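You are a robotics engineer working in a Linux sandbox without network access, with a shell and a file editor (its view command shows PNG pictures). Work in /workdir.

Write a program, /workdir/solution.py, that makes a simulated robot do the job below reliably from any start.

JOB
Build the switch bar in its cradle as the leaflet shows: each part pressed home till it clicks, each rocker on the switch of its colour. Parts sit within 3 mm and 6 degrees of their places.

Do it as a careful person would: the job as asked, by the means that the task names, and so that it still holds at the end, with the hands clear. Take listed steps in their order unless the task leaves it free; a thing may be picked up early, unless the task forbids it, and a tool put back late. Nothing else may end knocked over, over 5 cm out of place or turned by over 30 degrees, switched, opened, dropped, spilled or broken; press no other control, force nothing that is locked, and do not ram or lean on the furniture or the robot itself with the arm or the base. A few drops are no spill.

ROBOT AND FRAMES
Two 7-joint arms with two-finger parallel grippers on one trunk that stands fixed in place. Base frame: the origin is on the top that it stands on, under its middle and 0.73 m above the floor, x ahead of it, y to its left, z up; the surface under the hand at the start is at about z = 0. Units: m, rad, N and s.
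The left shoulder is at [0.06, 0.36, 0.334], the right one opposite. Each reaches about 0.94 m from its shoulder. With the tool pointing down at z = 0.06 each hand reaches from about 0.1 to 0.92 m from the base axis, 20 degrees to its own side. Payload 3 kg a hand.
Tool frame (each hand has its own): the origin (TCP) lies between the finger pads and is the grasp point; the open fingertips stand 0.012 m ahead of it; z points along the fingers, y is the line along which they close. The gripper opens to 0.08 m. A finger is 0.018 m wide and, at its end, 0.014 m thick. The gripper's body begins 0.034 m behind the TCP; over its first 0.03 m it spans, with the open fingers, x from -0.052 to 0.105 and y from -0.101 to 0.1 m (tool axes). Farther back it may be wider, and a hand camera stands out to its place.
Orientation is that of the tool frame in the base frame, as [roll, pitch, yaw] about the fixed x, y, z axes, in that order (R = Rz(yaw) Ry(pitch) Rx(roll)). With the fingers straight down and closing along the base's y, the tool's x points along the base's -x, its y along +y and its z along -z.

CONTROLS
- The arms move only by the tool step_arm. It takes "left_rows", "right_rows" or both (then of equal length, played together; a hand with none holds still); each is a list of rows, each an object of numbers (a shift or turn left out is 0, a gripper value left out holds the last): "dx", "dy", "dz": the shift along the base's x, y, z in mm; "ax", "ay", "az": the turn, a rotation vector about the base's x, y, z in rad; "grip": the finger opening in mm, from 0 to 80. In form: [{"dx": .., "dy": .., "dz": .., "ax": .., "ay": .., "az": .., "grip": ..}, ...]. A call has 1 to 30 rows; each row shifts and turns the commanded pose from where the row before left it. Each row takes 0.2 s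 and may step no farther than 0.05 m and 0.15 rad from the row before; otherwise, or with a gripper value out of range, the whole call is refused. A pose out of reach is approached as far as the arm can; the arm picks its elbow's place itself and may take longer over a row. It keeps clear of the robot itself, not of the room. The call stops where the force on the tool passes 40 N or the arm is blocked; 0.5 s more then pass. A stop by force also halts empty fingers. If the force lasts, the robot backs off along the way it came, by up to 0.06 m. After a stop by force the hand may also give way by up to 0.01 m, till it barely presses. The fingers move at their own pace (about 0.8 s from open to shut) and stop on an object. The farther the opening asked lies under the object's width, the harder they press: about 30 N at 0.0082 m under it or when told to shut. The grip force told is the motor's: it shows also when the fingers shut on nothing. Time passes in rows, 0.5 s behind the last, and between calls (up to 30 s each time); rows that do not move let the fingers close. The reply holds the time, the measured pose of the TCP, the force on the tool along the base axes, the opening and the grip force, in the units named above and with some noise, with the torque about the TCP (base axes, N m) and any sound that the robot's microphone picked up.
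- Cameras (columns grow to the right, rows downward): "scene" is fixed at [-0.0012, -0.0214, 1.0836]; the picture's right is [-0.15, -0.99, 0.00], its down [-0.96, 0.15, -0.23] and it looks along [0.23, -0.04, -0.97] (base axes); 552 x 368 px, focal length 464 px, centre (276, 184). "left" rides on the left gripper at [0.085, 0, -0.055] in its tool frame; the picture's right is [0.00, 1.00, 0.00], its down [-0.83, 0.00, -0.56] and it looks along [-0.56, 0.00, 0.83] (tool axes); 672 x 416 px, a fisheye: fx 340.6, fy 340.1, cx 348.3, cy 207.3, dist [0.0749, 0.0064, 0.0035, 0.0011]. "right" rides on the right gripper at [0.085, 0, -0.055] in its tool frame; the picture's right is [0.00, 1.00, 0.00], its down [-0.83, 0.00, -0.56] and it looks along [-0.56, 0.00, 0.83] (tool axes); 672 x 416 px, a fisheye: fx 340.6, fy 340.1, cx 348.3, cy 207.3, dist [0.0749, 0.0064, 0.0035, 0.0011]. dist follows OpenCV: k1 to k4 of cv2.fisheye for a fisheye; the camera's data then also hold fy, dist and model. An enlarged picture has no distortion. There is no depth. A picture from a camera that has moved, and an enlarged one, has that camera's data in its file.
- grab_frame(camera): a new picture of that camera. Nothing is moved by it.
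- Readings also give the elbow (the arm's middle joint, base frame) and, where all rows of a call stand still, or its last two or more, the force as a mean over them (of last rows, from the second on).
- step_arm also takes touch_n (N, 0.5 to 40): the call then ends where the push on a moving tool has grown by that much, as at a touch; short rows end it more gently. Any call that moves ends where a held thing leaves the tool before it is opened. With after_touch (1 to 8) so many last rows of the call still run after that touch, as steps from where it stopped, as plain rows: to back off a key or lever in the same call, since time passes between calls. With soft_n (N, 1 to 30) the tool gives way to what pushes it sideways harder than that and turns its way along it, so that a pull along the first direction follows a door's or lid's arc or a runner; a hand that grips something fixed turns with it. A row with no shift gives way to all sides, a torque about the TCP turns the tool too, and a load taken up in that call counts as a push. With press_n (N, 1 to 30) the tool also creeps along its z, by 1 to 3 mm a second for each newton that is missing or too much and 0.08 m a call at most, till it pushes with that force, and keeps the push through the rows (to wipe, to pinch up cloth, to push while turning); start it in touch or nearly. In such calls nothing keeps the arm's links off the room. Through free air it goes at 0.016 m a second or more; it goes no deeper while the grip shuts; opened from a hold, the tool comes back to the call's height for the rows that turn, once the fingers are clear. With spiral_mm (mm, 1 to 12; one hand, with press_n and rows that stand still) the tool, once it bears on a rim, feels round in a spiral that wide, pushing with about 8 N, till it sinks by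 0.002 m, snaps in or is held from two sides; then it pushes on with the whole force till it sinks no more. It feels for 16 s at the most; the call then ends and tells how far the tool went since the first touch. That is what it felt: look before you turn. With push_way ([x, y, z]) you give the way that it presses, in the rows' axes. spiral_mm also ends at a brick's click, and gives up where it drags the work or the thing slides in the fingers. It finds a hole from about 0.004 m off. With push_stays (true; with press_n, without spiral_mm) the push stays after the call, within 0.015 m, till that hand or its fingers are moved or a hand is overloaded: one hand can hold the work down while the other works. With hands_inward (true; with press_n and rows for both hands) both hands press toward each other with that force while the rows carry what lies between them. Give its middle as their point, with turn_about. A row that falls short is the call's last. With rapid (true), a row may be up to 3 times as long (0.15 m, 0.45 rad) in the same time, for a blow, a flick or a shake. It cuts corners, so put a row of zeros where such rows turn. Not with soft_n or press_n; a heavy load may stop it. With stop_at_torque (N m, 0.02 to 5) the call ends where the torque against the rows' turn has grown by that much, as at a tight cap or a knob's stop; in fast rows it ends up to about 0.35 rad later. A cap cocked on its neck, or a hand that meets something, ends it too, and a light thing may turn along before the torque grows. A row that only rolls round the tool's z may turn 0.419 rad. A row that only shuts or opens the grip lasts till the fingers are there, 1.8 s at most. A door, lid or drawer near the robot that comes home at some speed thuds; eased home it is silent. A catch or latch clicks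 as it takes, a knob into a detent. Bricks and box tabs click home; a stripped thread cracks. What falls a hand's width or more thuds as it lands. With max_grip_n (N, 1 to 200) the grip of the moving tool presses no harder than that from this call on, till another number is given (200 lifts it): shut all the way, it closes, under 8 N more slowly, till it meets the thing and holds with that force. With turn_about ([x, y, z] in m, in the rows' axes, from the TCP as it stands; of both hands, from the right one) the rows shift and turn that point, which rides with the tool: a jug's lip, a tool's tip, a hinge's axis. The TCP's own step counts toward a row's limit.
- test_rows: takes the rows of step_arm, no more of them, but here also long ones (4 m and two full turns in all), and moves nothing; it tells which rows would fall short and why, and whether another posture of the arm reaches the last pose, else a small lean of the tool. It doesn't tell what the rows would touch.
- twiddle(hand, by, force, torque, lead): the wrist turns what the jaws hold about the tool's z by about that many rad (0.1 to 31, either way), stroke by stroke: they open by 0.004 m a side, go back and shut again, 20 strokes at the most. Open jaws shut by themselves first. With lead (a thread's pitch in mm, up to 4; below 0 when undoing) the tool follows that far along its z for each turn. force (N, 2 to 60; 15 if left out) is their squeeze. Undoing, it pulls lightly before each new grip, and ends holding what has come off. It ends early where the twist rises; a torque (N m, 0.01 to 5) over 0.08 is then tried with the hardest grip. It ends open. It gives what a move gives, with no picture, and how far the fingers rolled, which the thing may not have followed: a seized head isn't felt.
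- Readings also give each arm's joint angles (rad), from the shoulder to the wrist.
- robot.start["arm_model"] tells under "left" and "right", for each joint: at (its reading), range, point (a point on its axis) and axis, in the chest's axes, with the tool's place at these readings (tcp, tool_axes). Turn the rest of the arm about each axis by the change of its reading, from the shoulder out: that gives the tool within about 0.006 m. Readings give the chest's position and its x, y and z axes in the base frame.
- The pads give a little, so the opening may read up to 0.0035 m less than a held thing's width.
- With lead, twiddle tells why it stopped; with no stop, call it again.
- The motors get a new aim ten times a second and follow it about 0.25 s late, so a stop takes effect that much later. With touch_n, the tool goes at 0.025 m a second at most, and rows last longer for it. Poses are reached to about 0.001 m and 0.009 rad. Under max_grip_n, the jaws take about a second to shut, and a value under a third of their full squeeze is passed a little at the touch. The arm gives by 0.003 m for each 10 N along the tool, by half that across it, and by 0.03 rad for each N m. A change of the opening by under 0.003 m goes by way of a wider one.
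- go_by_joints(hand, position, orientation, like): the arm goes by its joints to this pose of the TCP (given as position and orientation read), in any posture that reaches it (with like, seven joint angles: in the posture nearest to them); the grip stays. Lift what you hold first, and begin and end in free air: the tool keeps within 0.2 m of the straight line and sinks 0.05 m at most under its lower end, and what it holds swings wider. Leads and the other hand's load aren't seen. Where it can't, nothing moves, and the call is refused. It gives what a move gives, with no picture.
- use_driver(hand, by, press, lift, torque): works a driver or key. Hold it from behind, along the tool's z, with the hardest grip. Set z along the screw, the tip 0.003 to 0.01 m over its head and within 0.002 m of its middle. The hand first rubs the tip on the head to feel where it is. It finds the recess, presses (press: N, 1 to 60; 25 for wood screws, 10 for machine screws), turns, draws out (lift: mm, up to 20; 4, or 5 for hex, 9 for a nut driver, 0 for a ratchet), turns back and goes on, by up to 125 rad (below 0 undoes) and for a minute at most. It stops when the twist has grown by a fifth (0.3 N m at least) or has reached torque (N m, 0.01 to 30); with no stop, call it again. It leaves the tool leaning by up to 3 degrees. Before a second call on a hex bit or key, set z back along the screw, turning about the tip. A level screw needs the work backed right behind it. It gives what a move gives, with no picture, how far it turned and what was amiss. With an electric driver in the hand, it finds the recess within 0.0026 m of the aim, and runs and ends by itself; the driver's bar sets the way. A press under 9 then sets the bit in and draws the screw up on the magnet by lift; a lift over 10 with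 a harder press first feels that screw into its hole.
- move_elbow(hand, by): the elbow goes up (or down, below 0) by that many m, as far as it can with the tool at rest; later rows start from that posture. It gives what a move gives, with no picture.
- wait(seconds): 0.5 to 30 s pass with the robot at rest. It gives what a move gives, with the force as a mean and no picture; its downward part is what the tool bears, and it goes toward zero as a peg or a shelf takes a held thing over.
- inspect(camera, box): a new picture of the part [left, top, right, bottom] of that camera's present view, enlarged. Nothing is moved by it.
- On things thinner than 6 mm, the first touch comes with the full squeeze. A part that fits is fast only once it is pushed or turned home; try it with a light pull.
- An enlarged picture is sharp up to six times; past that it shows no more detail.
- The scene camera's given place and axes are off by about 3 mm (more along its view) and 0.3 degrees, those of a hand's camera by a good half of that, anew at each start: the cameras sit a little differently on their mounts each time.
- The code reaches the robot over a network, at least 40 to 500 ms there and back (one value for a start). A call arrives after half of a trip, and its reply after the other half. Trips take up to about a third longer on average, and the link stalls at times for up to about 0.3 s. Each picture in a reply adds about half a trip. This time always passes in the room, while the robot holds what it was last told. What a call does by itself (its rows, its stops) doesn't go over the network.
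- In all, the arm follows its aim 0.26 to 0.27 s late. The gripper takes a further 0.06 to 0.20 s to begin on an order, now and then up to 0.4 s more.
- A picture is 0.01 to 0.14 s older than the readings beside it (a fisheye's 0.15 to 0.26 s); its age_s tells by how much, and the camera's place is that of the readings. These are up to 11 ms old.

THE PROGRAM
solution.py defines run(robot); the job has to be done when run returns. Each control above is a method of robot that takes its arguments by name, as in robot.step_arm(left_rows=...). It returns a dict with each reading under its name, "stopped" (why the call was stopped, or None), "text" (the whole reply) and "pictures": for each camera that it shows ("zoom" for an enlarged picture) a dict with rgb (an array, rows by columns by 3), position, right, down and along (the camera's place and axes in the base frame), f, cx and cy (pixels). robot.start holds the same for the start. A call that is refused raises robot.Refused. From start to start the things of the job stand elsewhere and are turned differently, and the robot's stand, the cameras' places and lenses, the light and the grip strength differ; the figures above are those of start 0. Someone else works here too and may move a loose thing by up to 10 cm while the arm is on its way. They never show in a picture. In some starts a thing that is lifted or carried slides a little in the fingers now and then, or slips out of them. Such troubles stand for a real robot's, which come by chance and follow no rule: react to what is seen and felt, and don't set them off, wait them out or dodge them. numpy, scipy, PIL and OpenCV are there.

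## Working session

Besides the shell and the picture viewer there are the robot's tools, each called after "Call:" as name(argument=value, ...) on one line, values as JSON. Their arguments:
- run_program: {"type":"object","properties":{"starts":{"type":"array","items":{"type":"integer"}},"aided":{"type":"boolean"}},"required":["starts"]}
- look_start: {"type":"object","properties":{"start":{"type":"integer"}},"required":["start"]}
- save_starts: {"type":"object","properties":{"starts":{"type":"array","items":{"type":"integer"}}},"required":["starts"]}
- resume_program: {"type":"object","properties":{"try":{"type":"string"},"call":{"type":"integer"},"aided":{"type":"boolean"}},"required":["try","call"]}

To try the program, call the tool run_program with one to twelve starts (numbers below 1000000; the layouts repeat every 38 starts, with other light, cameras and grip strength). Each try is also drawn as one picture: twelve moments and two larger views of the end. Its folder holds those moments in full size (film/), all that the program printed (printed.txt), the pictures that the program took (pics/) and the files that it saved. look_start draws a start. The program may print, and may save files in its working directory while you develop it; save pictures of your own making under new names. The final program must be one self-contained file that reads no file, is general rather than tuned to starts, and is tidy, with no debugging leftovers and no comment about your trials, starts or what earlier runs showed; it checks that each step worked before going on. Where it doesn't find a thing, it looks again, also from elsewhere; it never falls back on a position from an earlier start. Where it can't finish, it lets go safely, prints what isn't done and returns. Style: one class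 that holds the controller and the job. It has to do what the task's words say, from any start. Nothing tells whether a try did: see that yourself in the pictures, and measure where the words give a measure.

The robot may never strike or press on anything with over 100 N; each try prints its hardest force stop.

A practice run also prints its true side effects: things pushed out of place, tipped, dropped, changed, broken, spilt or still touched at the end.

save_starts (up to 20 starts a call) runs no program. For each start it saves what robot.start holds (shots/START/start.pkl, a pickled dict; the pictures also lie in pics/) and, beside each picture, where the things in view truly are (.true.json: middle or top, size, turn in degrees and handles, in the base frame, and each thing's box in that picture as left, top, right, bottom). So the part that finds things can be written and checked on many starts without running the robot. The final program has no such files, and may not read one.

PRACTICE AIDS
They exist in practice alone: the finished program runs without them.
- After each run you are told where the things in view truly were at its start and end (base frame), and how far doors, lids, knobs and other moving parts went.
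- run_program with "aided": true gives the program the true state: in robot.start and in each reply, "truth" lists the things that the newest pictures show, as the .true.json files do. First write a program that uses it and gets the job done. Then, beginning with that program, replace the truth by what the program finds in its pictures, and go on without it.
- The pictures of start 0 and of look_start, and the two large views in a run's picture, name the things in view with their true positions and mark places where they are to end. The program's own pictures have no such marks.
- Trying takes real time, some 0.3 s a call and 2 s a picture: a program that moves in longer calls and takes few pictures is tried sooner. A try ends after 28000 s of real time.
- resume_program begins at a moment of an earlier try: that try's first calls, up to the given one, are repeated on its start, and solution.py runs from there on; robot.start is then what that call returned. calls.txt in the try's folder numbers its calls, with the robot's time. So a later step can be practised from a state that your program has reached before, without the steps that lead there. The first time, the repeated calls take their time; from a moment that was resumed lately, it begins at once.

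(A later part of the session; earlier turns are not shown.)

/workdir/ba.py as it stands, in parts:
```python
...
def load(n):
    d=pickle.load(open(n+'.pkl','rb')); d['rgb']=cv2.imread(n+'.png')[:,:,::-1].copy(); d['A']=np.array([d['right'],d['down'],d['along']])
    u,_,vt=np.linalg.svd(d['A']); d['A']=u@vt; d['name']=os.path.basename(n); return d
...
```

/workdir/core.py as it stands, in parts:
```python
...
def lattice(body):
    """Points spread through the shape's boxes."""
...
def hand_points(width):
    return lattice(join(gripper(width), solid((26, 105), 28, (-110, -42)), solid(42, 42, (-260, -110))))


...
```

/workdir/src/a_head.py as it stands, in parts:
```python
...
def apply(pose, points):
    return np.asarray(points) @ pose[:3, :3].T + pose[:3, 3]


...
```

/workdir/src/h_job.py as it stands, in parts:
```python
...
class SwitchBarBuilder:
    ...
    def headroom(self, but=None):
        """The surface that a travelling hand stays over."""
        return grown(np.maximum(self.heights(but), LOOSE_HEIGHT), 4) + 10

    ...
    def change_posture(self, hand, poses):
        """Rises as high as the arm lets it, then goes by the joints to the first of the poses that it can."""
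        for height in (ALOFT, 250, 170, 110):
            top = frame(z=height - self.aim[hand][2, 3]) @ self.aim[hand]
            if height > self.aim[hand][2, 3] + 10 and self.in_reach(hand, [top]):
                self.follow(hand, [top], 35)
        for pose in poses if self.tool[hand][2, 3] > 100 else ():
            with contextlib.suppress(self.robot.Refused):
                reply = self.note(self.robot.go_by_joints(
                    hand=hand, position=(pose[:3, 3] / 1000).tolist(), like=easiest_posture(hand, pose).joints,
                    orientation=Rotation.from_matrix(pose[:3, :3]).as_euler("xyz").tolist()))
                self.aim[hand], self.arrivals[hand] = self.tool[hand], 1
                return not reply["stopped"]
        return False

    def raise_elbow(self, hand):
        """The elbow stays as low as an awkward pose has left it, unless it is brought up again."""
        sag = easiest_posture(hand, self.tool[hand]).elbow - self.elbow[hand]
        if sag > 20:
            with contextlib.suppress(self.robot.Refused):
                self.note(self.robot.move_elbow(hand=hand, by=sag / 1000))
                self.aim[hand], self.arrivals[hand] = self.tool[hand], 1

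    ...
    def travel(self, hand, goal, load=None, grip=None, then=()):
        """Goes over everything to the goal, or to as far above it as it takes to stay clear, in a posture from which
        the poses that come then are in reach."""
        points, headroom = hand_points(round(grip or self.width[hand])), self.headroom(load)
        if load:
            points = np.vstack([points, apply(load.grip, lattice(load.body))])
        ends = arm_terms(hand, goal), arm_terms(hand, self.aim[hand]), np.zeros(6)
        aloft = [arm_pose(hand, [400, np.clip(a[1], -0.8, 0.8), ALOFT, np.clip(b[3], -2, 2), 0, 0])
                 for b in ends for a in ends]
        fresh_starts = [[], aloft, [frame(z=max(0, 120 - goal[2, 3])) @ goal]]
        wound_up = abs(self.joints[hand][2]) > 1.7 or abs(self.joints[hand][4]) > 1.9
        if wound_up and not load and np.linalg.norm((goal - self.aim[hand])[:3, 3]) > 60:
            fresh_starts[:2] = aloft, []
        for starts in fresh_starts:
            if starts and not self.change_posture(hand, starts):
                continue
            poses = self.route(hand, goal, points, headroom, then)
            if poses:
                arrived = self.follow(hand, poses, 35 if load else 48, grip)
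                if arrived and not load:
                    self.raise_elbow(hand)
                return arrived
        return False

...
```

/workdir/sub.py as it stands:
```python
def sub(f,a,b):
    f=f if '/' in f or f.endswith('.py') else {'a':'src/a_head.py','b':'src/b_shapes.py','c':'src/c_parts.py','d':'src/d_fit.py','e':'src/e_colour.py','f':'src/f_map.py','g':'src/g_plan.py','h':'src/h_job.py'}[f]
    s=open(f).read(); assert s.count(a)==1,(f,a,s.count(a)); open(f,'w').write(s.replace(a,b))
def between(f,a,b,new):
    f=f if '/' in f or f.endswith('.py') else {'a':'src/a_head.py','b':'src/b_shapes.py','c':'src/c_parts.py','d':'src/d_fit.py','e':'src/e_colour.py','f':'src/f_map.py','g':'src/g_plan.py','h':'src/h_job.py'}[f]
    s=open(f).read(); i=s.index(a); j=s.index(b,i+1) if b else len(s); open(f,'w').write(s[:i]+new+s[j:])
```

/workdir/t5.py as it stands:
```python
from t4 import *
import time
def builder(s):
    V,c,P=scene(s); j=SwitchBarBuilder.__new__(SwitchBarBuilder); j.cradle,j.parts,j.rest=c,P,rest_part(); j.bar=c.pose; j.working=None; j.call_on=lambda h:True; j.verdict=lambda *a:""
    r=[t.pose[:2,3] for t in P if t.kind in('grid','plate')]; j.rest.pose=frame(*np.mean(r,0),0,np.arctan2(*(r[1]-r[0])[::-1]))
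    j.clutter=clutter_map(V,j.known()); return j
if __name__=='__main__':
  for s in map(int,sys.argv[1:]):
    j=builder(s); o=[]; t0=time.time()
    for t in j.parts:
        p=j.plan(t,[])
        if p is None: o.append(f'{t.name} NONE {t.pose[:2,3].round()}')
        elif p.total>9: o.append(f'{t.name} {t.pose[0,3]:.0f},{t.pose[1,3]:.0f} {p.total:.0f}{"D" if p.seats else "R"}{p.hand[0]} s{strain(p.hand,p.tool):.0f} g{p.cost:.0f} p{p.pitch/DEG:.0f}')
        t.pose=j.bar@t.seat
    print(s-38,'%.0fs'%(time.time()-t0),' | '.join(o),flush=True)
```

```bash
cd /workdir; python - <<'E'
from sub import *
sub('h','''        """Rises as high as the arm lets it, then goes by the joints to the first of the poses that it can."""
''','''        """Rises as high as the arm lets it, then goes by the joints to the first of the poses that it can."""
        self.raise_elbow(hand)
''')
sub('h','''        points, headroom = hand_points(round(grip or self.width[hand])), self.headroom(load)
        if load:
            points = np.vstack([points, apply(load.grip, lattice(load.body))])
''','''        points, headroom = hand_points(round(grip or self.width[hand])), self.headroom(load)
        if load:
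            points = np.vstack([points, apply(load.grip, lattice(load.body))])
        else:
            self.raise_elbow(hand)
''')
E
sed -n '/== red strip/,/== grid/p' runs/034_start18/log.txt | cut -c1-200; echo ------; sed -n '/== blue strip/,/== grid/p' runs/034_start26/log.txt | cut -c1-330; sed -n '/== face plate/,/== lens/p' runs/034_start23/log.txt | cut -c1-200
```

```text
== red strip t 245.3
  ## EVENT joints
   q [-0.705, -0.457, -0.019, 2.515, -0.01, 1.087, -0.019]
   test left 1 59 [ 174.2 -283.3   18.1] (row 1: the arm would meet the robot's body; short by 0.694  | NO
   test left 21 59 [ 174.2 -283.3   18.1] (row 20: the arm would meet the robot's body; short by 0.017 | NO
   test left 21 59 [ 174.2 -283.3   18.1] (row 20: the arm would meet the robot's body; short by 0.019 | NO
   test left 1 64 [ 174.2 -283.3   19. ] (row 1: the arm would meet the robot's body; short by 0.706  | NO
   test left 21 64 [ 174.2 -283.3   19. ] (row 20: the arm would meet the robot's body; short by 0.009 | NO
   test left 21 64 [ 174.2 -283.3   19. ] (row 20: the arm would meet the robot's body; short by 0.009 | NO
   test left 1 71 [ 174.2 -283.3   19. ] (row 1: the arm would meet the robot's body; short by 0.706  | NO
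   test left 21 71 [ 174.2 -283.3   19. ] (row 20: the arm would meet the robot's body; short by 0.032 | NO
   test left 21 71 [ 174.2 -283.3   19. ] (row 20: the arm would meet the robot's body; short by 0.029 | NO
   test left 1 58 [ 170.1 -307.3   19.5] (row 1: the arm would meet the robot's body; short by 0.015  | NO
   test left 21 58 [ 170.1 -307.3   19.5] (row 20: the arm would meet the robot's body; short by 0.007 | NO
   test left 21 58 [ 170.1 -307.3   19.5] (row 21: the arm would meet the robot's body; short by 0.03  | NO
   test left 1 67 [ 174.2 -283.3   17. ] (row 1: the arm would meet the robot's body; short by 0.381  | NO
   test left 21 67 [ 174.2 -283.3   17. ] (row 20: the arm would meet the robot's body; short by 0.024 | NO
   test left 21 67 [ 174.2 -283.3   17. ] (row 20: the arm would meet the other arm; short by 0.027 m  | NO
   test left 1 74 [ 170.1 -307.3   18.1] (row 1: joint 2, 7 at its end (1 is at the shoulder); short  | NO
   test left 21 74 [ 170.1 -307.3   18.1] (row 20: the arm would meet the robot's body; short by 0.031 | NO
   test left 21 74 [ 170.1 -307.3   18.1] (row 20: the arm would meet the robot's body; short by 0.03  | NO
   test right 1 62 [ 170.1 -307.3   19.5] (row 1: the arm would meet the robot's body; short by 0.046  | NO
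   test right 21 62 [ 170.1 -307.3   19.5] (row 20: the arm would meet the robot's body; short by 0.018 | NO
   test right 21 62 [ 170.1 -307.3   19.5] (row 21: the arm would meet the robot's body; short by 0.029 | NO
   test left 1 73 [ 174.2 -283.3   18.1] (row 1: the arm would meet the robot's body; short by 0.694  | NO
   test left 21 73 [ 174.2 -283.3   18.1] (row 20: the arm would meet the robot's body; short by 0.014 | NO
   test left 21 73 [ 174.2 -283.3   18.1] (row 20: the arm would meet the robot's body; short by 0.015 | NO
   test left 1 44 [ 174.2 -283.3   19. ] (row 1: the arm would meet the robot's body; short by 0.704  | NO
   test left 21 44 [ 174.2 -283.3   19. ] (row 20: the arm would meet the robot's body; short by 0.01  | NO
   test left 21 44 [ 174.2 -283.3   19. ] (row 20: the arm would meet the robot's body; short by 0.01  | NO
   test left 1 78 [ 174.2 -283.3   18.1] (row 1: the arm would meet the robot's body; short by 0.69 m | NO
   test left 21 78 [ 174.2 -283.3   18.1] (row 20: the arm would meet the robot's body; short by 0.042 | NO
   test left 21 78 [ 174.2 -283.3   18.1] (row 20: the arm would meet the robot's body; short by 0.037 | NO
   test left 1 77 [ 174.2 -283.3   19.7] (row 1: the arm would meet the robot's body; short by 0.32 m | NO
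   test left 21 77 [ 174.2 -283.3   19.7] (row 20: the arm would meet the robot's body; short by 0.028 | NO
   test left 21 77 [ 174.2 -283.3   19.7] (row 20: the arm would meet the robot's body; short by 0.017 | NO
   test left 1 72 [ 170.1 -307.3   19.8] (row 1: the arm would meet the robot's body; short by 0.034  | NO
   test left 21 72 [ 170.1 -307.3   19.8] (row 20: the arm would meet the robot's body; short by 0.016 | NO
   test left 21 72 [ 170.1 -307.3   19.8] (row 20: the arm would meet the robot's body; short by 0.015 | NO
   test right 1 78 [ 174.2 -283.3   19. ] (row 1: joint 2, 4 at its end (1 is at the shoulder); short  | NO
   test right 21 78 [ 174.2 -283.3   19. ] (row 11: the arm would meet the robot's body; short by 0.018 | NO
   test right 21 78 [ 174.2 -283.3   19. ] (row 19: joint 4 at its end (1 is at the shoulder); short by | NO
   test left 1 81 [ 174.2 -283.3   18.1] (row 1: the arm would meet the robot's body; short by 0.372  | NO
   test left 21 81 [ 174.2 -283.3   18.1] (row 20: the arm would meet the robot's body; short by 0.057 | NO
   test left 21 81 [ 174.2 -283.3   18.1] (row 20: the arm would meet the robot's body; short by 0.04  | NO
   test left 1 81 [ 174.2 -283.3   19. ] (row 1: the arm would meet the robot's body; short by 0.348  | NO
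   test left 21 81 [ 174.2 -283.3   19. ] (row 20: the arm would meet the robot's body; short by 0.047 | NO
   test left 21 81 [ 174.2 -283.3   19. ] (row 20: the arm would meet the robot's body; short by 0.029 | NO
   test left 1 67 [ 170.1 -307.3   19.5] (row 1: the arm would meet the robot's body; short by 0.018  | NO
   test left 21 67 [ 170.1 -307.3   19.5] (row 20: the arm would meet the robot's body; short by 0.009 | NO
   test left 21 67 [ 170.1 -307.3   19.5] (row 20: the arm would meet the robot's body; short by 0.004 | NO
   test left 1 85 [ 170.1 -307.3   18.1] (row 1: the arm would meet the robot's body; short by 0.445  | NO
   test left 21 85 [ 170.1 -307.3   18.1] (row 20: the arm would meet the robot's body; short by 0.032 | NO
   test left 21 85 [ 170.1 -307.3   18.1] (row 20: the arm would meet the robot's body; short by 0.033 | NO
   test left 1 80 [ 170.1 -307.3   19. ] (row 1: the arm would meet the robot's body; short by 0.724  | NO
   test left 21 80 [ 170.1 -307.3   19. ] (row 20: the arm would meet the robot's body; short by 0.025 | NO
   test left 21 80 [ 170.1 -307.3   19. ] (row 20: the arm would meet the robot's body; short by 0.024 | NO
   test left 1 83 [ 170.1 -307.3   17. ] (row 1: joint 2, 7 at its end (1 is at the shoulder); short  | NO
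   test left 21 83 [ 170.1 -307.3   17. ] (row 20: the arm would meet the robot's body; short by 0.038 | NO
   test left 21 83 [ 170.1 -307.3   17. ] (row 20: the arm would meet the robot's body; short by 0.038 | NO
   test left 1 84 [ 174.2 -283.3   17. ] (row 1: the arm would meet the robot's body; short by 0.383  | NO
   test left 21 84 [ 174.2 -283.3   17. ] (row 20: the arm would meet the robot's body; short by 0.052 | NO
   test left 21 84 [ 174.2 -283.3   17. ] (row 20: the arm would meet the robot's body; short by 0.047 | NO
   test left 1 81 [ 174.2 -283.3   17. ] (row 1: the arm would meet the robot's body; short by 0.381  | NO
   test left 21 81 [ 174.2 -283.3   17. ] (row 20: the arm would meet the other arm; short by 0.023 m  | NO
   test left 21 81 [ 174.2 -283.3   17. ] (row 20: the arm would meet the other arm; short by 0.026 m  | NO
   test right 1 80 [ 174.2 -283.3   18.1] (row 1: joint 2, 4 at its end (1 is at the shoulder); short  | NO
   test right 21 80 [ 174.2 -283.3   18.1] (row 10: the arm would meet the robot's body; short by 0.012 | NO
   test right 21 80 [ 174.2 -283.3   18.1] (row 18: joint 4 at its end (1 is at the shoulder); short by | NO
   test right 1 70 [ 170.1 -307.3   19.5] (row 1: the arm would meet the robot's body; short by 0.044  | NO
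   test right 21 70 [ 170.1 -307.3   19.5] (row 20: the arm would meet the robot's body; short by 0.023 | NO
   test right 21 70 [ 170.1 -307.3   19.5] (row 20: the arm would meet the robot's body; short by 0.004 | NO
   test right 1 78 [ 170.1 -307.3   19.8] (row 1: the arm would meet the robot's body; short by 0.05 m | NO
   test right 21 78 [ 170.1 -307.3   19.8] (row 19: the arm would meet the robot's body; short by 0.018 | NO
   test right 21 78 [ 170.1 -307.3   19.8] (row 20: the arm would meet the robot's body; short by 0.016 | NO
   test left 1 70 [ 170.1 -307.3   19.5] (row 1: the arm would meet the robot's body; short by 0.018  | NO
   test left 21 70 [ 170.1 -307.3   19.5] (row 20: the arm would meet the robot's body; short by 0.012 | NO
   test left 21 70 [ 170.1 -307.3   19.5] (row 20: the arm would meet the robot's body; short by 0.013 | NO
   test right 1 75 [ 170.1 -307.3   19.5] (row 1: the arm would meet the robot's body; short by 0.067  | NO
   test right 21 75 [ 170.1 -307.3   19.5] (row 19: the arm would meet the robot's body; short by 0.021 | NO
   test right 21 75 [ 170.1 -307.3   19.5] (row 20: the arm would meet the robot's body; short by 0.03  | NO
   test right 1 86 [ 174.2 -283.3   19. ] (row 1: joint 2, 4 at its end (1 is at the shoulder); short  | NO
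   test right 21 86 [ 174.2 -283.3   19. ] (row 10: the arm would meet the robot's body; short by 0.023 | NO
   test right 21 86 [ 174.2 -283.3   19. ] (row 19: joint 4 at its end (1 is at the shoulder); short by | NO
   test left 1 83 [ 170.1 -307.3   19.9] (row 1: the arm would meet the robot's body; short by 0.319  | NO
   test left 21 83 [ 170.1 -307.3   19.9] (row 20: the arm would meet the robot's body; short by 0.062 | NO
   test left 21 83 [ 170.1 -307.3   19.9] (row 20: the arm would meet the robot's body; short by 0.045 | NO
   test left 1 86 [ 174.2 -283.3   17. ] (row 1: the arm would meet the robot's body; short by 0.384  | NO
   test left 21 86 [ 174.2 -283.3   17. ] (row 20: the arm would meet the robot's body; short by 0.066 | NO
   test left 21 86 [ 174.2 -283.3   17. ] (row 20: the arm would meet the robot's body; short by 0.055 | NO
   test left 1 105 [ 170.1 -307.3   19. ] (row 1: the arm would meet the robot's body; short by 0.724  | NO
   test left 21 105 [ 170.1 -307.3   19. ] (row 20: the arm would meet the robot's body; short by 0.066 | NO
   test left 21 105 [ 170.1 -307.3   19. ] (row 20: the arm would meet the robot's body; short by 0.063 | NO
   test right 1 73 [ 170.1 -307.3   19.5] (row 1: the arm would meet the robot's body; short by 0.151  | NO
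   test right 21 73 [ 170.1 -307.3   19.5] (row 20: the arm would meet the robot's body; short by 0.021 | NO
   test right 21 73 [ 170.1 -307.3   19.5] (row 20: the arm would meet the robot's body; short by 0.011 | NO
   test left 1 85 [ 170.1 -307.3   19.7] (row 1: the arm would meet the robot's body; short by 0.402  | NO
   test left 21 85 [ 170.1 -307.3   19.7] (row 20: the arm would meet the robot's body; short by 0.031 | NO
   test left 21 85 [ 170.1 -307.3   19.7] (row 20: the arm would meet the robot's body; short by 0.034 | NO
   test left 1 84 [ 170.1 -307.3   19.8] (row 1: the arm would meet the robot's body; short by 0.041  | NO
   test left 21 84 [ 170.1 -307.3   19.8] (row 20: the arm would meet the robot's body; short by 0.017 | NO
   test left 21 84 [ 170.1 -307.3   19.8] (row 20: the arm would meet the robot's body; short by 0.017 | NO
   test left 1 68 [ 174.2 -283.3   19.9] (row 1: the arm would meet the robot's body; short by 0.286  | NO
   test left 21 68 [ 174.2 -283.3   19.9] (row 20: the arm would meet the robot's body; short by 0.007 | NO
   test left 21 68 [ 174.2 -283.3   19.9] (row 20: the arm would meet the robot's body; short by 0.011 | NO
   test left 1 106 [ 170.1 -307.3   19. ] (row 1: the arm would meet the robot's body; short by 0.375  | NO
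   test left 21 106 [ 170.1 -307.3   19. ] (row 20: the arm would meet the robot's body; short by 0.081 | NO
   test left 21 106 [ 170.1 -307.3   19. ] (row 20: the arm would meet the robot's body; short by 0.064 | NO
   test left 1 80 [ 170.1 -307.3   19.8] (row 1: the arm would meet the robot's body; short by 0.287  | NO
   test left 21 80 [ 170.1 -307.3   19.8] (row 20: the arm would meet the robot's body; short by 0.052 | NO
   test left 21 80 [ 170.1 -307.3   19.8] (row 20: the arm would meet the robot's body; short by 0.037 | NO
   test left 1 81 [ 170.1 -307.3   19.8] (row 1: the arm would meet the robot's body; short by 0.069  | NO
   test left 21 81 [ 170.1 -307.3   19.8] (row 20: the arm would meet the robot's body; short by 0.029 | NO
   test left 21 81 [ 170.1 -307.3   19.8] (row 18: the arm is stretched; short by 0.012 m and 0.017 ra | NO
   test right 1 82 [ 170.1 -307.3   19.8] (row 1: the arm would meet the robot's body; short by 0.251  | NO
   test right 21 82 [ 170.1 -307.3   19.8] (row 18: the arm would meet the robot's body; short by 0.011 | NO
   test right 21 82 [ 170.1 -307.3   19.8] (row 19: the arm would meet the robot's body; short by 0.006 | NO
   test left 1 61 [ 174.2 -283.3   19.8] (row 1: the arm would meet the robot's body; short by 0.012  | NO
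   test left 21 61 [ 174.2 -283.3   19.8] (row 21: the arm would meet the robot's body; short by 0.008 | NO
   test left 21 61 [ 174.2 -283.3   19.8] (row 15: the arm is stretched; short by 0.012 m and 0.576 ra | NO
 plan t=264.4 left seats=False cost 111 strain 36 pitch 55 roll 0 w64 open 80 at [ 170.1 -307.3    0. ] tests 120 cpu 14
  ## EVENT reloc
 hover v25 True [-0.1 -1.1  0.   0.   0.  -0.1]
 take False w 79.8 [ 37.    0.4 -26.2   0.4   0.4  -0.3]
  ## EVENT miss
   test left 1 58 [ 175.2 -283.6   18.1] (row 1: the arm would meet the robot's body; short by 0.05 m | NO
   test left 18 58 [ 175.2 -283.6   18.1] (row 3: the arm would meet the robot's body; short by 0.002  | NO
   test left 21 58 [ 175.2 -283.6   18.1] (row 20: the arm would meet the robot's body; short by 0.02  | NO
   test left 1 63 [ 175.2 -283.6   19. ] (row 1: the arm would meet the robot's body; short by 0.048  | NO
   test left 17 63 [ 175.2 -283.6   19. ] (row 3: the arm would meet the robot's body; short by 0.002  | NO
   test left 21 63 [ 175.2 -283.6   19. ] (row 20: the arm would meet the robot's body; short by 0.007 | NO
   test left 1 70 [ 175.2 -283.6   19. ] (row 1: the arm would meet the robot's body; short by 0.048  | NO
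   test left 16 70 [ 175.2 -283.6   19. ] (row 3: the arm would meet the robot's body; short by 0.002  | NO
   test left 21 70 [ 175.2 -283.6   19. ] (row 19: the arm would meet the robot's body; short by 0.012 | NO
   test left 1 67 [ 175.2 -283.6   17. ] (row 1: the arm would meet the robot's body; short by 0.051  | NO
   test left 18 67 [ 175.2 -283.6   17. ] (row 3: the arm would meet the robot's body; short by 0.002  | NO
   test left 21 67 [ 175.2 -283.6   17. ] (row 19: the arm would meet the other arm; short by 0.015 m  | NO
   test left 1 72 [ 175.2 -283.6   18.1] (row 1: the arm would meet the robot's body; short by 0.049  | NO
   test left 17 72 [ 175.2 -283.6   18.1] (row 3: the arm would meet the robot's body; short by 0.002  | NO
   test left 21 72 [ 175.2 -283.6   18.1] (row 20: the arm would meet the robot's body; short by 0.017 | NO
   test left 1 43 [ 175.2 -283.6   19. ] (row 1: the arm would meet the robot's body; short by 0.049  | NO
   test left 19 43 [ 175.2 -283.6   19. ] (row 3: the arm would meet the robot's body; short by 0.002  | NO
   test left 21 43 [ 175.2 -283.6   19. ] (row 20: the arm would meet the robot's body; short by 0.01  | NO
   test left 1 77 [ 175.2 -283.6   18.1] (row 1: the arm would meet the robot's body; short by 0.048  | NO
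< truncated lines 145-164 >
...  | NO
   test left 1 84 [ 175.2 -283.6   17. ] (row 1: the arm would meet the robot's body; short by 0.381  | NO
   test left 21 84 [ 175.2 -283.6   17. ] (row 20: the arm would meet the robot's body; short by 0.049 | NO
   test left 21 84 [ 175.2 -283.6   17. ] (row 20: the arm would meet the robot's body; short by 0.046 | NO
   test left 1 84 [ 171.1 -307.6   19.7] (row 1: the arm would meet the robot's body; short by 0.401  | NO
   test left 21 84 [ 171.1 -307.6   19.7] (row 20: the arm would meet the robot's body; short by 0.032 | NO
   test left 21 84 [ 171.1 -307.6   19.7] (row 20: the arm would meet the robot's body; short by 0.033 | NO
   test left 1 67 [ 175.2 -283.6   19.9] (row 1: the arm would meet the robot's body; short by 0.288  | NO
   test left 21 67 [ 175.2 -283.6   19.9] (row 20: the arm would meet the robot's body; short by 0.005 | NO
   test left 21 67 [ 175.2 -283.6   19.9] (row 20: the arm would meet the robot's body; short by 0.013 | NO
   test left 1 79 [ 171.1 -307.6   19. ] (row 1: the arm would meet the robot's body; short by 0.723  | NO
   test left 21 79 [ 171.1 -307.6   19. ] (row 20: the arm would meet the robot's body; short by 0.024 | NO
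   test left 21 79 [ 171.1 -307.6   19. ] (row 20: the arm would meet the robot's body; short by 0.024 | NO
   test left 1 83 [ 171.1 -307.6   19.9] (row 1: the arm would meet the robot's body; short by 0.317  | NO
   test left 21 83 [ 171.1 -307.6   19.9] (row 20: the arm would meet the robot's body; short by 0.06  | NO
   test left 21 83 [ 171.1 -307.6   19.9] (row 20: the arm would meet the robot's body; short by 0.042 | NO
   test left 1 73 [ 171.1 -307.6   19.5] (row 1: the arm would meet the robot's body; short by 0.047  | NO
   test left 21 73 [ 171.1 -307.6   19.5] (row 20: the arm would meet the robot's body; short by 0.029 | NO
   test left 21 73 [ 171.1 -307.6   19.5] (row 14: the arm is stretched; short by 0.004 m and 0.157 ra | NO
   test left 1 86 [ 175.2 -283.6   17. ] (row 1: the arm would meet the robot's body; short by 0.389  | NO
   test left 21 86 [ 175.2 -283.6   17. ] (row 20: the arm would meet the robot's body; short by 0.063 | NO
   test left 21 86 [ 175.2 -283.6   17. ] (row 20: the arm would meet the robot's body; short by 0.052 | NO
   test left 1 105 [ 171.1 -307.6   19. ] (row 1: the arm would meet the robot's body; short by 0.723  | NO
   test left 21 105 [ 171.1 -307.6   19. ] (row 20: the arm would meet the robot's body; short by 0.065 | NO
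   test left 21 105 [ 171.1 -307.6   19. ] (row 20: the arm would meet the robot's body; short by 0.061 | NO
   test right 1 79 [ 175.2 -283.6   18.1] (row 1: joint 2, 4 at its end (1 is at the shoulder); short  | NO
   test right 21 79 [ 175.2 -283.6   18.1] (row 10: the arm would meet the robot's body; short by 0.011 | NO
   test right 21 79 [ 175.2 -283.6   18.1] (row 18: joint 4 at its end (1 is at the shoulder); short by | NO
   test left 1 83 [ 171.1 -307.6   19.8] (row 1: the arm would meet the robot's body; short by 0.038  | NO
   test left 21 83 [ 171.1 -307.6   19.8] (row 20: the arm would meet the robot's body; short by 0.016 | NO
   test left 21 83 [ 171.1 -307.6   19.8] (row 20: the arm would meet the robot's body; short by 0.015 | NO
   test left 1 80 [ 171.1 -307.6   19.8] (row 1: the arm would meet the robot's body; short by 0.068  | NO
   test left 21 80 [ 171.1 -307.6   19.8] (row 20: the arm would meet the robot's body; short by 0.028 | NO
   test left 21 80 [ 171.1 -307.6   19.8] (row 20: the arm would meet the robot's body; short by 0.028 | NO
   test left 1 106 [ 171.1 -307.6   19. ] (row 1: the arm would meet the robot's body; short by 0.375  | NO
   test left 21 106 [ 171.1 -307.6   19. ] (row 20: the arm would meet the robot's body; short by 0.079 | NO
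   test left 21 106 [ 171.1 -307.6   19. ] (row 20: the arm would meet the robot's body; short by 0.061 | NO
   test right 1 85 [ 175.2 -283.6   19. ] (row 1: joint 2, 4 at its end (1 is at the shoulder); short  | NO
   test right 21 85 [ 175.2 -283.6   19. ] (row 10: the arm would meet the robot's body; short by 0.024 | NO
   test right 21 85 [ 175.2 -283.6   19. ] (row 19: joint 4 at its end (1 is at the shoulder); short by | NO
   test left 1 69 [ 171.1 -307.6   19.5] (row 1: the arm would meet the robot's body; short by 0.017  | NO
   test left 21 69 [ 171.1 -307.6   19.5] (row 20: the arm would meet the robot's body; short by 0.009 | NO
   test left 21 69 [ 171.1 -307.6   19.5] (row 20: the arm would meet the robot's body; short by 0.011 | NO
   test left 1 60 [ 175.2 -283.6   19.8] (row 1: the arm would meet the robot's body; short by 0.024  | alt
 plan t=375.7 left seats=False cost 108 strain 60 pitch 45 roll 0 w9 open 26 at [ 171.1 -307.6    0. ] tests 83 cpu 12
  ## EVENT reloc
   test left 21 60 [ 175.2 -283.6   19.8] (row 21: the arm would meet the robot's body; short by 0.045 | alt
   test left 21 60 [ 175.2 -283.6   19.8] (row 15: the arm is stretched; short by 0.012 m and 0.576 ra | alt
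  ## EVENT joints
   q [0.824, -0.459, -0.021, 2.517, -0.012, 1.084, -2.773]
 hover v26 True [ -0.    1.4   0.    0.    0.  -60.6]
   test left 1 13 [ 192.7 -299.2   19. ] (row 1: the arm would meet the robot's body; short by 0.044  | alt
 plan t=410.2 left seats=False cost 43 strain 13 pitch -16 roll 0 w9 open 21 at [ 169.8 -307.4    0. ] tests 1 cpu 9
  ## EVENT reloc
   test left 17 13 [ 192.7 -299.2   19. ] (row 3: the arm would meet the robot's body; short by 0.001  | alt
   test left 21 13 [ 192.7 -299.2   19. ] (row 2: the arm would meet the robot's body; short by 0.004  | alt
   test left 1 60 [ 175.5 -283.3  340. ] (row 1: the arm would meet the other arm; short by 0.171 m a | NO
   test left 1 59 [ 175.5 -283.3  250. ] (row 1: the arm would meet the other arm; short by 0.08 m an | NO
  ## EVENT joints
   q [0.794, -0.461, 0.005, 2.52, 0.003, 1.082, -1.429]
   ! 436.0 ['left hand out of reach, approached as far as the arm can: row 1']
  ## EVENT reach
   elbow 486 -> 486 (511) 1s [0.761, 0.878, 0.63, 1.714, -0.3, 0.689, -1.365]
 hover v27 True [-0.1  0.2 -0.   0.   0.  -0.1]
 take True w 7.7 [-0.3 -0.1 -0.3 -0.1  0.1  0. ]
   elbow 589 -> 635 (640) 2s [-1.086, -0.637, 0.311, 2.569, 0.202, 1.196, -0.209]
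   elbow 621 -> 644 (648) 2s [0.506, -0.557, 0.314, 2.566, 0.492, 1.513, 0.614]
 examine v32 [169.2 -33.1   7.5] 0.89 [170.3 -33.4   7.5] tilt 0
 find v32 True [169.4 -54.4  88.1] [170.3 -33.4   0.    0.    0.   90.3]
   truth {'name': 'red terminal strip', 'centre': [0.17, -0.034, 0.008], 'size': [0.064, 0.009, 0.015], 'yaw': 90.0, 'tilt': 0, 'foot_top_z': [0.0, 0.015]}
 plan t=526.7 left seats=True cost 0 strain 0 pitch 0 roll 0 w9 open 21 at [170.3 -33.4   0. ] tests 0 cpu 1
 hover v33 True [-0.1  0.   0.   0.   0.  -0. ]
 take True w 8.2 [ 0.3  0.6  1.2  0.2 -0.  -0.2]
 grip v34 [-0.1 -0.  -1.2 -0.2  0.   0. ] bias [ 0.9 -0.  -0.6 -0.   0.2  0. ] agree 0.89
 slid v35 [-0.4 -0.   0.3  0.2 -0.  -0. ] w 8.2
    {'touch_n': 5} 5 True [-0.1  0.5 16.   0.2  0.   0.1] F [0.3, -0.1, -0.5] 
   ! 572.7 ['heard: snap']
    {'touch_n': 10} 20 False [-0.2 -0.4  0.   0.2  0.   0.1] F [0.5, -0.5, 0.7] click
    {'press_n': 13} 4 True [-0.6 -0.6 -0.1  0.   0.1  0.1] F [-1.2, 2.3, 12.0] click
 home True
 bar v36 [0.48, -0.0, -0.17] 0.88
== blue strip t 580.6
   test right 1 13 [ 228.4 -488.4   19. ] (row 1: joint 4 at its end (1 is at the shoulder); short by  | alt
 plan t=593.0 right seats=True cost 20 strain 13 pitch -16 roll 0 w9 open 21 at [ 228.4 -488.4    0. ] tests 2 cpu 2
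   test right 14 13 [ 228.4 -488.4   19. ] (row 9: joint 2, 4 at its end (1 is at the shoulder); short  | alt
   test right 16 13 [ 228.4 -488.4   19. ] (row 15: joint 4 at its end (1 is at the shoulder); short by | alt
  ## EVENT joints
   q [-0.616, -0.457, -0.033, 2.517, -0.019, 1.084, -1.682]
   test right 14 13 [ 228.4 -488.4   19. ] (row 11: joint 4 at its end (1 is at the shoulder); short by | alt
   test right 16 13 [ 228.4 -488.4   19. ] (row 15: joint 4 at its end (1 is at the shoulder); short by | alt
  ## EVENT joints
   q [-0.623, 0.093, -0.469, 2.773, -2.555, -0.517, 0.456]
 hover v37 True [-0.  -0.1  0.   0.   0.  -0.2]
 take True w 8.1 [ 0.3 -0.7  0.   0.   0.  -0.2]
 grip v38 [-1.4  0.   0.3 -0.1 -0.   0.1] bias [ 1.3  0.1 -1.   0.5 -0.1  0. ] agree 0.78
   test right 17 5 [ 295.4 -249.2   29.9] (row 5: the arm would meet the robot's body; short by 0.009  | alt
   test right 20 5 [ 295.4 -249.2   29.9] (row 11: the arm would meet the robot's body; short by 0.009 | alt
   test right 1 9 [ 228.8 -488.6  340. ] (row 1: joint 6 at its end (1 is at the shoulder); short by  | alt
   test right 1 22 [ 228.8 -488.6  250. ] (row 1: joint 6 at its end (1 is at the shoulder); short by  | alt
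   test right 1 1031 [ 228.8 -488.6  170. ] (row 1: joint 6 at its end (1 is at the shoulder); short by  | NO
  ## EVENT JOINTS?
   q [-0.616, 0.131, -0.501, 2.782, -2.485, -0.496, 0.36]
   test right 1 9 [ 228.7 -488.7  340. ] (row 1: joint 6 at its end (1 is at the shoulder); short by  | alt
   test right 1 22 [ 228.7 -488.7  250. ] (row 1: joint 6 at its end (1 is at the shoulder); short by  | alt
   test right 1 1031 [ 228.7 -488.7  170. ] (row 1: joint 6 at its end (1 is at the shoulder); short by  | NO
  ## EVENT JOINTS?
   q [-0.616, 0.131, -0.501, 2.782, -2.485, -0.496, 0.36]
   test right 1 0 [170.8 -30.1 340. ] (row 1: joint 5, 6 at its end (1 is at the shoulder); short  | alt
   test right 1 1 [170.8 -30.1 250. ] (row 1: joint 5, 6 at its end (1 is at the shoulder); short  | alt
   test right 1 2 [170.8 -30.1 170. ] (row 1: joint 5, 6 at its end (1 is at the shoulder); short  | alt
  ## EVENT joints
   q [0.763, -0.461, 0.033, 2.519, 0.016, 1.082, 1.075]
   elbow 600 -> 636 (640) 2s [-0.4, -0.632, -0.286, 2.574, -0.187, 1.189, 0.131]
 examine v43 [170.3 -29.8   7.5] 0.86 [170.7 -30.1   7.5] tilt 0
 find v43 True [170.7 -30.4  64.6] [170.7 -30.1   0.    0.    0.  150.1]
   truth {'name': 'blue terminal strip', 'centre': [0.171, -0.03, 0.008], 'size': [0.064, 0.009, 0.015], 'yaw': -30.0, 'tilt': 0, 'foot_top_z': [0.0, 0.015]}
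 plan t=700.5 left seats=True cost 0 strain 0 pitch 0 roll 0 w9 open 21 at [170.7 -30.1   0. ] tests 0 cpu 0
 hover v44 True [-0.1 -0.   0.   0.   0.  -0.1]
 take True w 8.0 [-0.2 -0.1  0.  -0.2 -0.2  0.3]
 grip v45 [-0.6  0.   0.   0.2  0.2 -0.1] bias [ 1.4 -0.  -0.9  0.1 -0.3 -0. ] agree 0.81
 slid v46 [ 0.2  0.  -0.2  0.   0.1 -0. ] w 8.0
    {'touch_n': 5} 5 True [-0.   0.2 16.1 -0.  -0.   0. ] F [0.0, 0.1, -0.1] 
   ! 753.5 ['heard: snap']
    {'touch_n': 10} 20 False [ 0.3  0.4 -0.1 -0.   0.1 -0. ] F [-0.3, 0.7, 1.3] click
    {'press_n': 13} 4 True [ 0.6  0.5 -0.1 -0.   0.1 -0. ] F [-2.7, 3.2, 13.0] click
 home True
 bar v47 [0.21, 0.34, -0.25] 0.90
== grid t 761.2
------
== blue strip t 199.9
 plan t=199.9 right seats=False cost 17 strain 2 pitch 0 roll 0 w64 open 76 at [106.9 -38.9   0. ] tests 0 cpu 2
  ## EVENT reloc
 hover v23 True [ 0.3 -0.5  0.   0.   0.  -0.1]
   ! 213.9 ['stops so far: 1', "stopped in row 9 (right hand): the arm was blocked (arm near the robot's body); the commanded pose is now the measured one"]
   ! 216.5 ['stops so far: 1']
 take False w 76.2 [  0.7   0.6 -55.5   0.1   0.2   0.1]
  ## EVENT miss
 plan t=216.5 right seats=False cost 21 strain 3 pitch 0 roll 0 w9 open 26 at [107.4 -38.6   0. ] tests 0 cpu 3
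  ## EVENT reloc
   test right 13 3 [107.4 -38.6  17. ] (row 7: the arm would meet the robot's body; short by 0.001  | alt
   test right 21 3 [107.4 -38.6  17. ] (row 20: the arm would meet the robot's body; short by 0.013 | alt
   ! 223.9 ['stops so far: 1']
   ! 226.8 ['stops so far: 1']
  ## EVENT joints
   q [0.806, -0.457, -0.007, 2.515, -0.003, 1.086, -2.784]
   ! 231.6 ['stops so far: 1']
 hover v24 False [ 0. -0.  0.  0.  0. -0.]
  ## EVENT gone
   ! 240.7 ['stops so far: 1']
   ! 247.5 ['stops so far: 1']
   ! 256.5 ['stops so far: 1']
   ! 263.9 ['stops so far: 1']
   ! 270.9 ['stops so far: 1']
   ! 277.3 ['stops so far: 1']
   ! 281.1 ['stops so far: 1']
   ! 287.3 ['stops so far: 1']
   ! 295.1 ['stops so far: 1']
 examine v29 [ 70.5 -99.2   7.5] 0.85 [ 70.3 -98.6   7.5] tilt 0
 find v29 True [107.4 -38.6   0. ] [ 70.3 -98.6   0.    0.    0.   94.4]
   truth {'name': 'blue terminal strip', 'centre': [0.07, -0.099, 0.008], 'size': [0.064, 0.009, 0.015], 'yaw': -86.0, 'tilt': 0, 'foot_top_z': [0.0, 0.015]}
 plan t=295.1 left seats=True cost 3 strain 3 pitch 0 roll 0 w9 open 21 at [ 70.3 -98.6   0. ] tests 0 cpu 1
   ! 325.5 ['stops so far: 1']
   ! 329.0 ['stops so far: 1']
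 hover v30 True [-0.2  0.3  0.   0.   0.  -0.1]
   ! 331.8 ['stops so far: 1']
   ! 335.8 ['stops so far: 1']
   ! 337.3 ['stops so far: 1']
 take True w 8.4 [-1.9 -1.1  0.4 -0.   0.2 -0.1]
 grip v31 [ 1.6  0.1 -0.4  0.  -0.2  0. ] bias [ 1.2  0.  -0.9  0.1  0.4  0.1] agree 0.85
   ! 340.2 ['stops so far: 1']
   ! 347.7 ['stops so far: 1']
   ! 350.1 ['stops so far: 1']
 slid v32 [-0.5 -0.   0.2  0.1 -0.6  0. ] w 8.4
   ! 352.9 ['stops so far: 1']
    {'touch_n': 5} 5 True [-0.6 -0.8 16.  -0.2 -0.2 -0.1] F [-0.5, -0.2, -1.2] 
   ! 357.1 ['heard: snap', 'stops so far: 1']
    {'touch_n': 10} 20 False [ 1.3  0.6  0.7 -0.2 -0.6 -0.1] F [-1.0, -7.1, -2.3] click
   ! 358.9 ['stops so far: 1']
    {'press_n': 13} 4 True [ 1.5  0.7  0.1 -0.1 -0.6 -0.1] F [-3.7, -4.9, 12.4] click
 home True
   ! 361.1 ['stops so far: 1']
   ! 363.6 ['stops so far: 1']
   ! 365.4 ['stops so far: 1']
 bar v33 [-0.66, 0.91, -0.01] 0.91
== grid t 365.4
== face plate t 468.7
 plan t=468.7 right seats=True cost 7 strain 0 pitch 0 roll 0 w58 open 80 at [ 489.9 -121.2   10. ] tests 0 cpu 0
 hover v56 True [1.2 0.2 0.  0.  0.  0.1]
 take True w 57.0 [-0.4  0.1  1.7  0.2 -0.1 -0. ]
 grip v57 [-0.3 -0.9 -1.6 -0.2  0.1  0.1] bias [ 0.1 -0.  -0.1  0.1  0.2 -0. ] agree 0.91
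 slid v58 [ 0.1  0.1  0.   0.4 -0.   0. ] w 57.0
    {'touch_n': 5} 6 True [ 0.2 -0.2 15.5 -0.1 -0.2 -0.1] F [-0.1, -1.4, 0.0] 
    {'touch_n': 10} 20 False [-0.1  0.7  1.7  0.1  0.1  0. ] F [-0.4, 0.4, 1.9] 
 slid v59 [-0.   0.   0.   0.3 -0.   0.1] w 57.0
    {'touch_n': 5} 3 True [-0.3  0.9 15.1 -0.1  0.  -0. ] F [0.5, -0.1, -0.7] 
    {'touch_n': 10} 20 False [-0.2 -0.4  9.9 -0.2  0.1 -0. ] F [-0.3, -0.5, 1.7] 
   ! 500.3 ['the right tool went since the first touch: [0.0, -0.0001, 0.0004]', 'stopped in row 3 (right hand): it sank and bears again, or is held from two sides; the commanded pose is now the measu
    {'press_n': 10, 'spiral_mm': 3} 3 False [ 1.  -0.1  1.9 -0.4  0.  -0. ] F [-2.0, 0.1, 0.9] 
  ## EVENT spiral
 slid v60 [-0.   0.  -0.   0.3 -0.   0. ] w 57.0
    {'touch_n': 5} 3 True [-1.2 -0.6 15.8 -0.   0.2 -0.1] F [-1.4, -0.3, -1.2] 
   ! 507.5 ['heard: snap']
    {'touch_n': 10} 20 False [ 0.8 -0.1  1.2 -0.1 -0.  -0.1] F [-0.5, -1.8, 0.6] click
    {'press_n': 13} 4 True [ 0.8 -0.   0.9 -0.5 -0.  -0.2] F [-3.5, -6.2, 13.5] click
 home True
   ! 511.1 ['heard: pop']
 bar v61 [-0.99, 0.59, 0.16] 0.61
== lens t 514.8
```

```bash
cd /workdir; grep -v "^   test" runs/034_start18/log.txt | sed -n '/== red strip/,/take True/p' | cut -c1-250; awk '$2>262 && $2<300' runs/034_start18/calls.txt | awk '{print $1,$2,$4}' | uniq -f2 -c | head -20; grep -v "^   test" runs/032_start18/log.txt | sed -n '/== red strip/,/== blue/p' | cut -c1-200 | head -20; cat t15.py; sed -n 1,30p dev.py
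```

```text
== red strip t 245.3
  ## EVENT joints
   q [-0.705, -0.457, -0.019, 2.515, -0.01, 1.087, -0.019]
 plan t=264.4 left seats=False cost 111 strain 36 pitch 55 roll 0 w64 open 80 at [ 170.1 -307.3    0. ] tests 120 cpu 14
  ## EVENT reloc
 hover v25 True [-0.1 -1.1  0.   0.   0.  -0.1]
 take False w 79.8 [ 37.    0.4 -26.2   0.4   0.4  -0.3]
  ## EVENT miss
 plan t=375.7 left seats=False cost 108 strain 60 pitch 45 roll 0 w9 open 26 at [ 171.1 -307.6    0. ] tests 83 cpu 12
  ## EVENT reloc
  ## EVENT joints
   q [0.824, -0.459, -0.021, 2.517, -0.012, 1.084, -2.773]
 hover v26 True [ -0.    1.4   0.    0.    0.  -60.6]
 plan t=410.2 left seats=False cost 43 strain 13 pitch -16 roll 0 w9 open 21 at [ 169.8 -307.4    0. ] tests 1 cpu 9
  ## EVENT reloc
  ## EVENT joints
   q [0.794, -0.461, 0.005, 2.52, 0.003, 1.082, -1.429]
   ! 436.0 ['left hand out of reach, approached as far as the arm can: row 1']
  ## EVENT reach
   elbow 486 -> 486 (511) 1s [0.761, 0.878, 0.63, 1.714, -0.3, 0.689, -1.365]
 hover v27 True [-0.1  0.2 -0.   0.   0.  -0.1]
 take True w 7.7 [-0.3 -0.1 -0.3 -0.1  0.1  0. ]
      1 101 262.4 go_by_joints
      1 102 262.7 test_rows
      1 103 264.4 step_arm
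     83 104 264.8 test_rows
== red strip t 166.4
 plan t=181.9 left seats=False cost 110 strain 37 pitch -26 roll 0 w9 open 26 at [ 170.7 -307.7   -0. ] tests 58 cpu 6
  ## EVENT reloc
 hover v19 True [ 0.2 -0.3  0.   0.   0.  -0.2]
 take True w 8.3 [-0.5  0.  -0.7  0.1  0.2  0.1]
   ! 245.2 ['left hand out of reach, approached as far as the arm can: row 1']
  ## EVENT reach
   elbow 498 -> 565 (640) 2s [-2.845, 0.941, 2.325, 2.529, -0.642, 1.408, 0.557]
   elbow 624 -> 643 (649) 2s [0.438, -0.56, 0.372, 2.562, 0.517, 1.527, 0.585]
  ## EVENT joints
   q [0.803, -0.459, -0.002, 2.517, -0.003, 1.086, -2.779]
 examine v24 [169.7 -31.4   7.5] 0.88 [170.3 -31.3   7.5] tilt 0
 find v24 True [190.7 -17.   76.8] [170.3 -31.3   0.    0.    0.   30.9]
   truth {'name': 'red terminal strip', 'centre': [0.17, -0.031, 0.008], 'size': [0.064, 0.009, 0.015], 'yaw': -149.0, 'tilt': 0, 'foot_top_z': [0.0, 0.015]}
 plan t=284.5 left seats=True cost 0 strain 0 pitch 0 roll 0 w9 open 21 at [170.3 -31.3   0. ] tests 0 cpu 0
 hover v25 True [-0.2 -0.1 -0.   0.   0.  -0.1]
 take True w 8.3 [ 0.3 -0.6  0.4 -0.2 -0.1  0. ]
 grip v26 [-0.7 -0.  -0.4  0.2  0.1 -0.2] bias [ 1.   0.  -0.7  0.   0.4 -0.1] agree 0.91
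 slid v27 [-0.1 -0.   0.1  0.1 -0.3  0.2] w 8.3
    {'touch_n': 5} 5 True [ 0.1 -0.5 16.1  0.   0.3 -0.4] F [0.1, -0.3, 0.1] 
from t5 import *
def detail(hand,pose):
    q=easiest_posture(hand,pose); pose=MIRROR[hand]@pose@MIRROR[hand]; J,L,A=postures(pose)
    if q.joints is None: return 'none'
    i=np.abs(J-q.joints).sum(1).argmin(); body=np.linalg.norm(apply(pose,hand_points(60))[:,None,:2]-POSTS,axis=2).min(0)-POST_ROOM[0]
    g=np.vstack([body,np.linalg.norm(L[i][:,None,:2]-POSTS,axis=2)-POST_ROOM[1:]]); k=np.unravel_index(g.argmin(),g.shape)
    return f'{q.strain:.0f} q{np.array(q.joints).round(1)} gap {g.min():.0f}@{k[0]},{k[1]} body {body.min():.0f} swiv {A[i,2]:.2f}'
for a in sys.argv[1:]:
    s,n=a.split(':'); j=builder(int(s)+38); t=j.parts[int(n)]; H=j.heights(t); maps=[grown(H,m) for m in (1,3,8)]; c={'left':0,'right':0}; print(s,t.name,t.pose[:2,3])
    for o in j.options(t,maps,[]):
        c[o.hand]+=1
        if c[o.hand]<=2: print('  ',o.hand,'%.0f'%o.total,'g%.0f'%o.cost,'p%.0f'%(o.pitch/DEG),o.tool[:2,3].round(),detail(o.hand,o.tool))
        if min(c.values())>=2: break
import sys,glob,pickle,os,importlib
def build(parts=None,out='/workdir/core.py'):
    s=''.join(open(f).read() for f in sorted(glob.glob('/workdir/src/*.py')) if parts is None or os.path.basename(f)[0] in parts)
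    open(out+str(os.getpid()),'w').write(s); os.replace(out+str(os.getpid()),out)
build(out='/workdir/core.py')
from core import *
np.set_printoptions(suppress=True,precision=2,linewidth=200)
MOUNT0=np.eye(4); MOUNT0[:3,:3]=np.array([[0,1,0],[-.8271,0,-.562],[-.562,0,.8271]]).T; MOUNT0[:3,3]=[85,0,-55]
u,_,vt=np.linalg.svd(MOUNT0[:3,:3]); MOUNT0[:3,:3]=u@vt
def nudge(c): return frame(*c[:3])@turn(c[3:6])
CAL={'right':nudge(np.r_[-0.41,0.23,3.07,-np.array([0.93,2.2,3.15])/1000]),'left':nudge(np.r_[0.53,-0.93,0.01,-np.array([3.9,0.1,4.1])/1000])}
def loadv(n,cal=None,width=80):
    d=pickle.load(open(n+'.pkl','rb')); rgb=cv2.imread(n+'.png')[:,:,::-1].copy(); T=np.eye(4); T[:3,3]=d['tool'][0]*1000; T[:3,:3]=d['tool'][1]
    t=d.get('truth'); t=t['things'] if isinstance(t,dict) else t
    v=Record(gripper=gripper(width,.8),rgb=rgb,log=np.log(cv2.GaussianBlur(rgb.astype(np.float32),(0,0),.7)+8),tool=T,camera=T@MOUNT0@(np.eye(4) if cal is None else CAL[cal]),focal=d['f'],centre=np.array([d['cx']-.5,d['cy']-.5]),width=width,truth=t,name=n); v.free=unhidden(v); return v
def draw(v,body,pose,others=(),size=None,crop=True):
    f=nearest_edges(v,body,pose,.4,others); S=2; im=cv2.resize(((v.rgb/255.)**.7*255).astype(np.uint8),None,fx=S,fy=S,interpolation=cv2.INTER_CUBIC)
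    if f:
        for p,t,m in zip(f.pixels,f.target,f.merit):
            a=tuple(np.rint((p+.5)*S-.5).astype(int).tolist()); b=tuple(np.rint((t+.5)*S-.5).astype(int).tolist())
            cv2.line(im,a,b,(255,0,255)); cv2.circle(im,a,2,(0,255,0) if m>.25 else (255,255,0),-1)
        if crop:
            c=(f.pixels.min(0)+f.pixels.max(0))/2*S; r=(np.ptp(f.pixels,axis=0).max()/2*1.15+8)*S; im=cv2.getRectSubPix(im,(int(2*r),int(2*r)),tuple(c.tolist()))
    return cv2.resize(im,(size,size),interpolation=cv2.INTER_AREA) if size else im
def save(ims,cols,out='/workdir/v/a.png'):
    ims=list(ims)+[ims[0]*0]*(-len(ims)%cols); cv2.imwrite(out,np.vstack([np.hstack(ims[i:i+cols]) for i in range(0,len(ims),cols)])[:,:,::-1])
def dims(make,d0,sets,free=None,iters=4):
    """sets: list of (views,pose); fits named sizes and planar poses"""
    from scipy.optimize import least_squares
    names=list(free or d0); d=dict(d0); poses=[p for _,p in sets]
```

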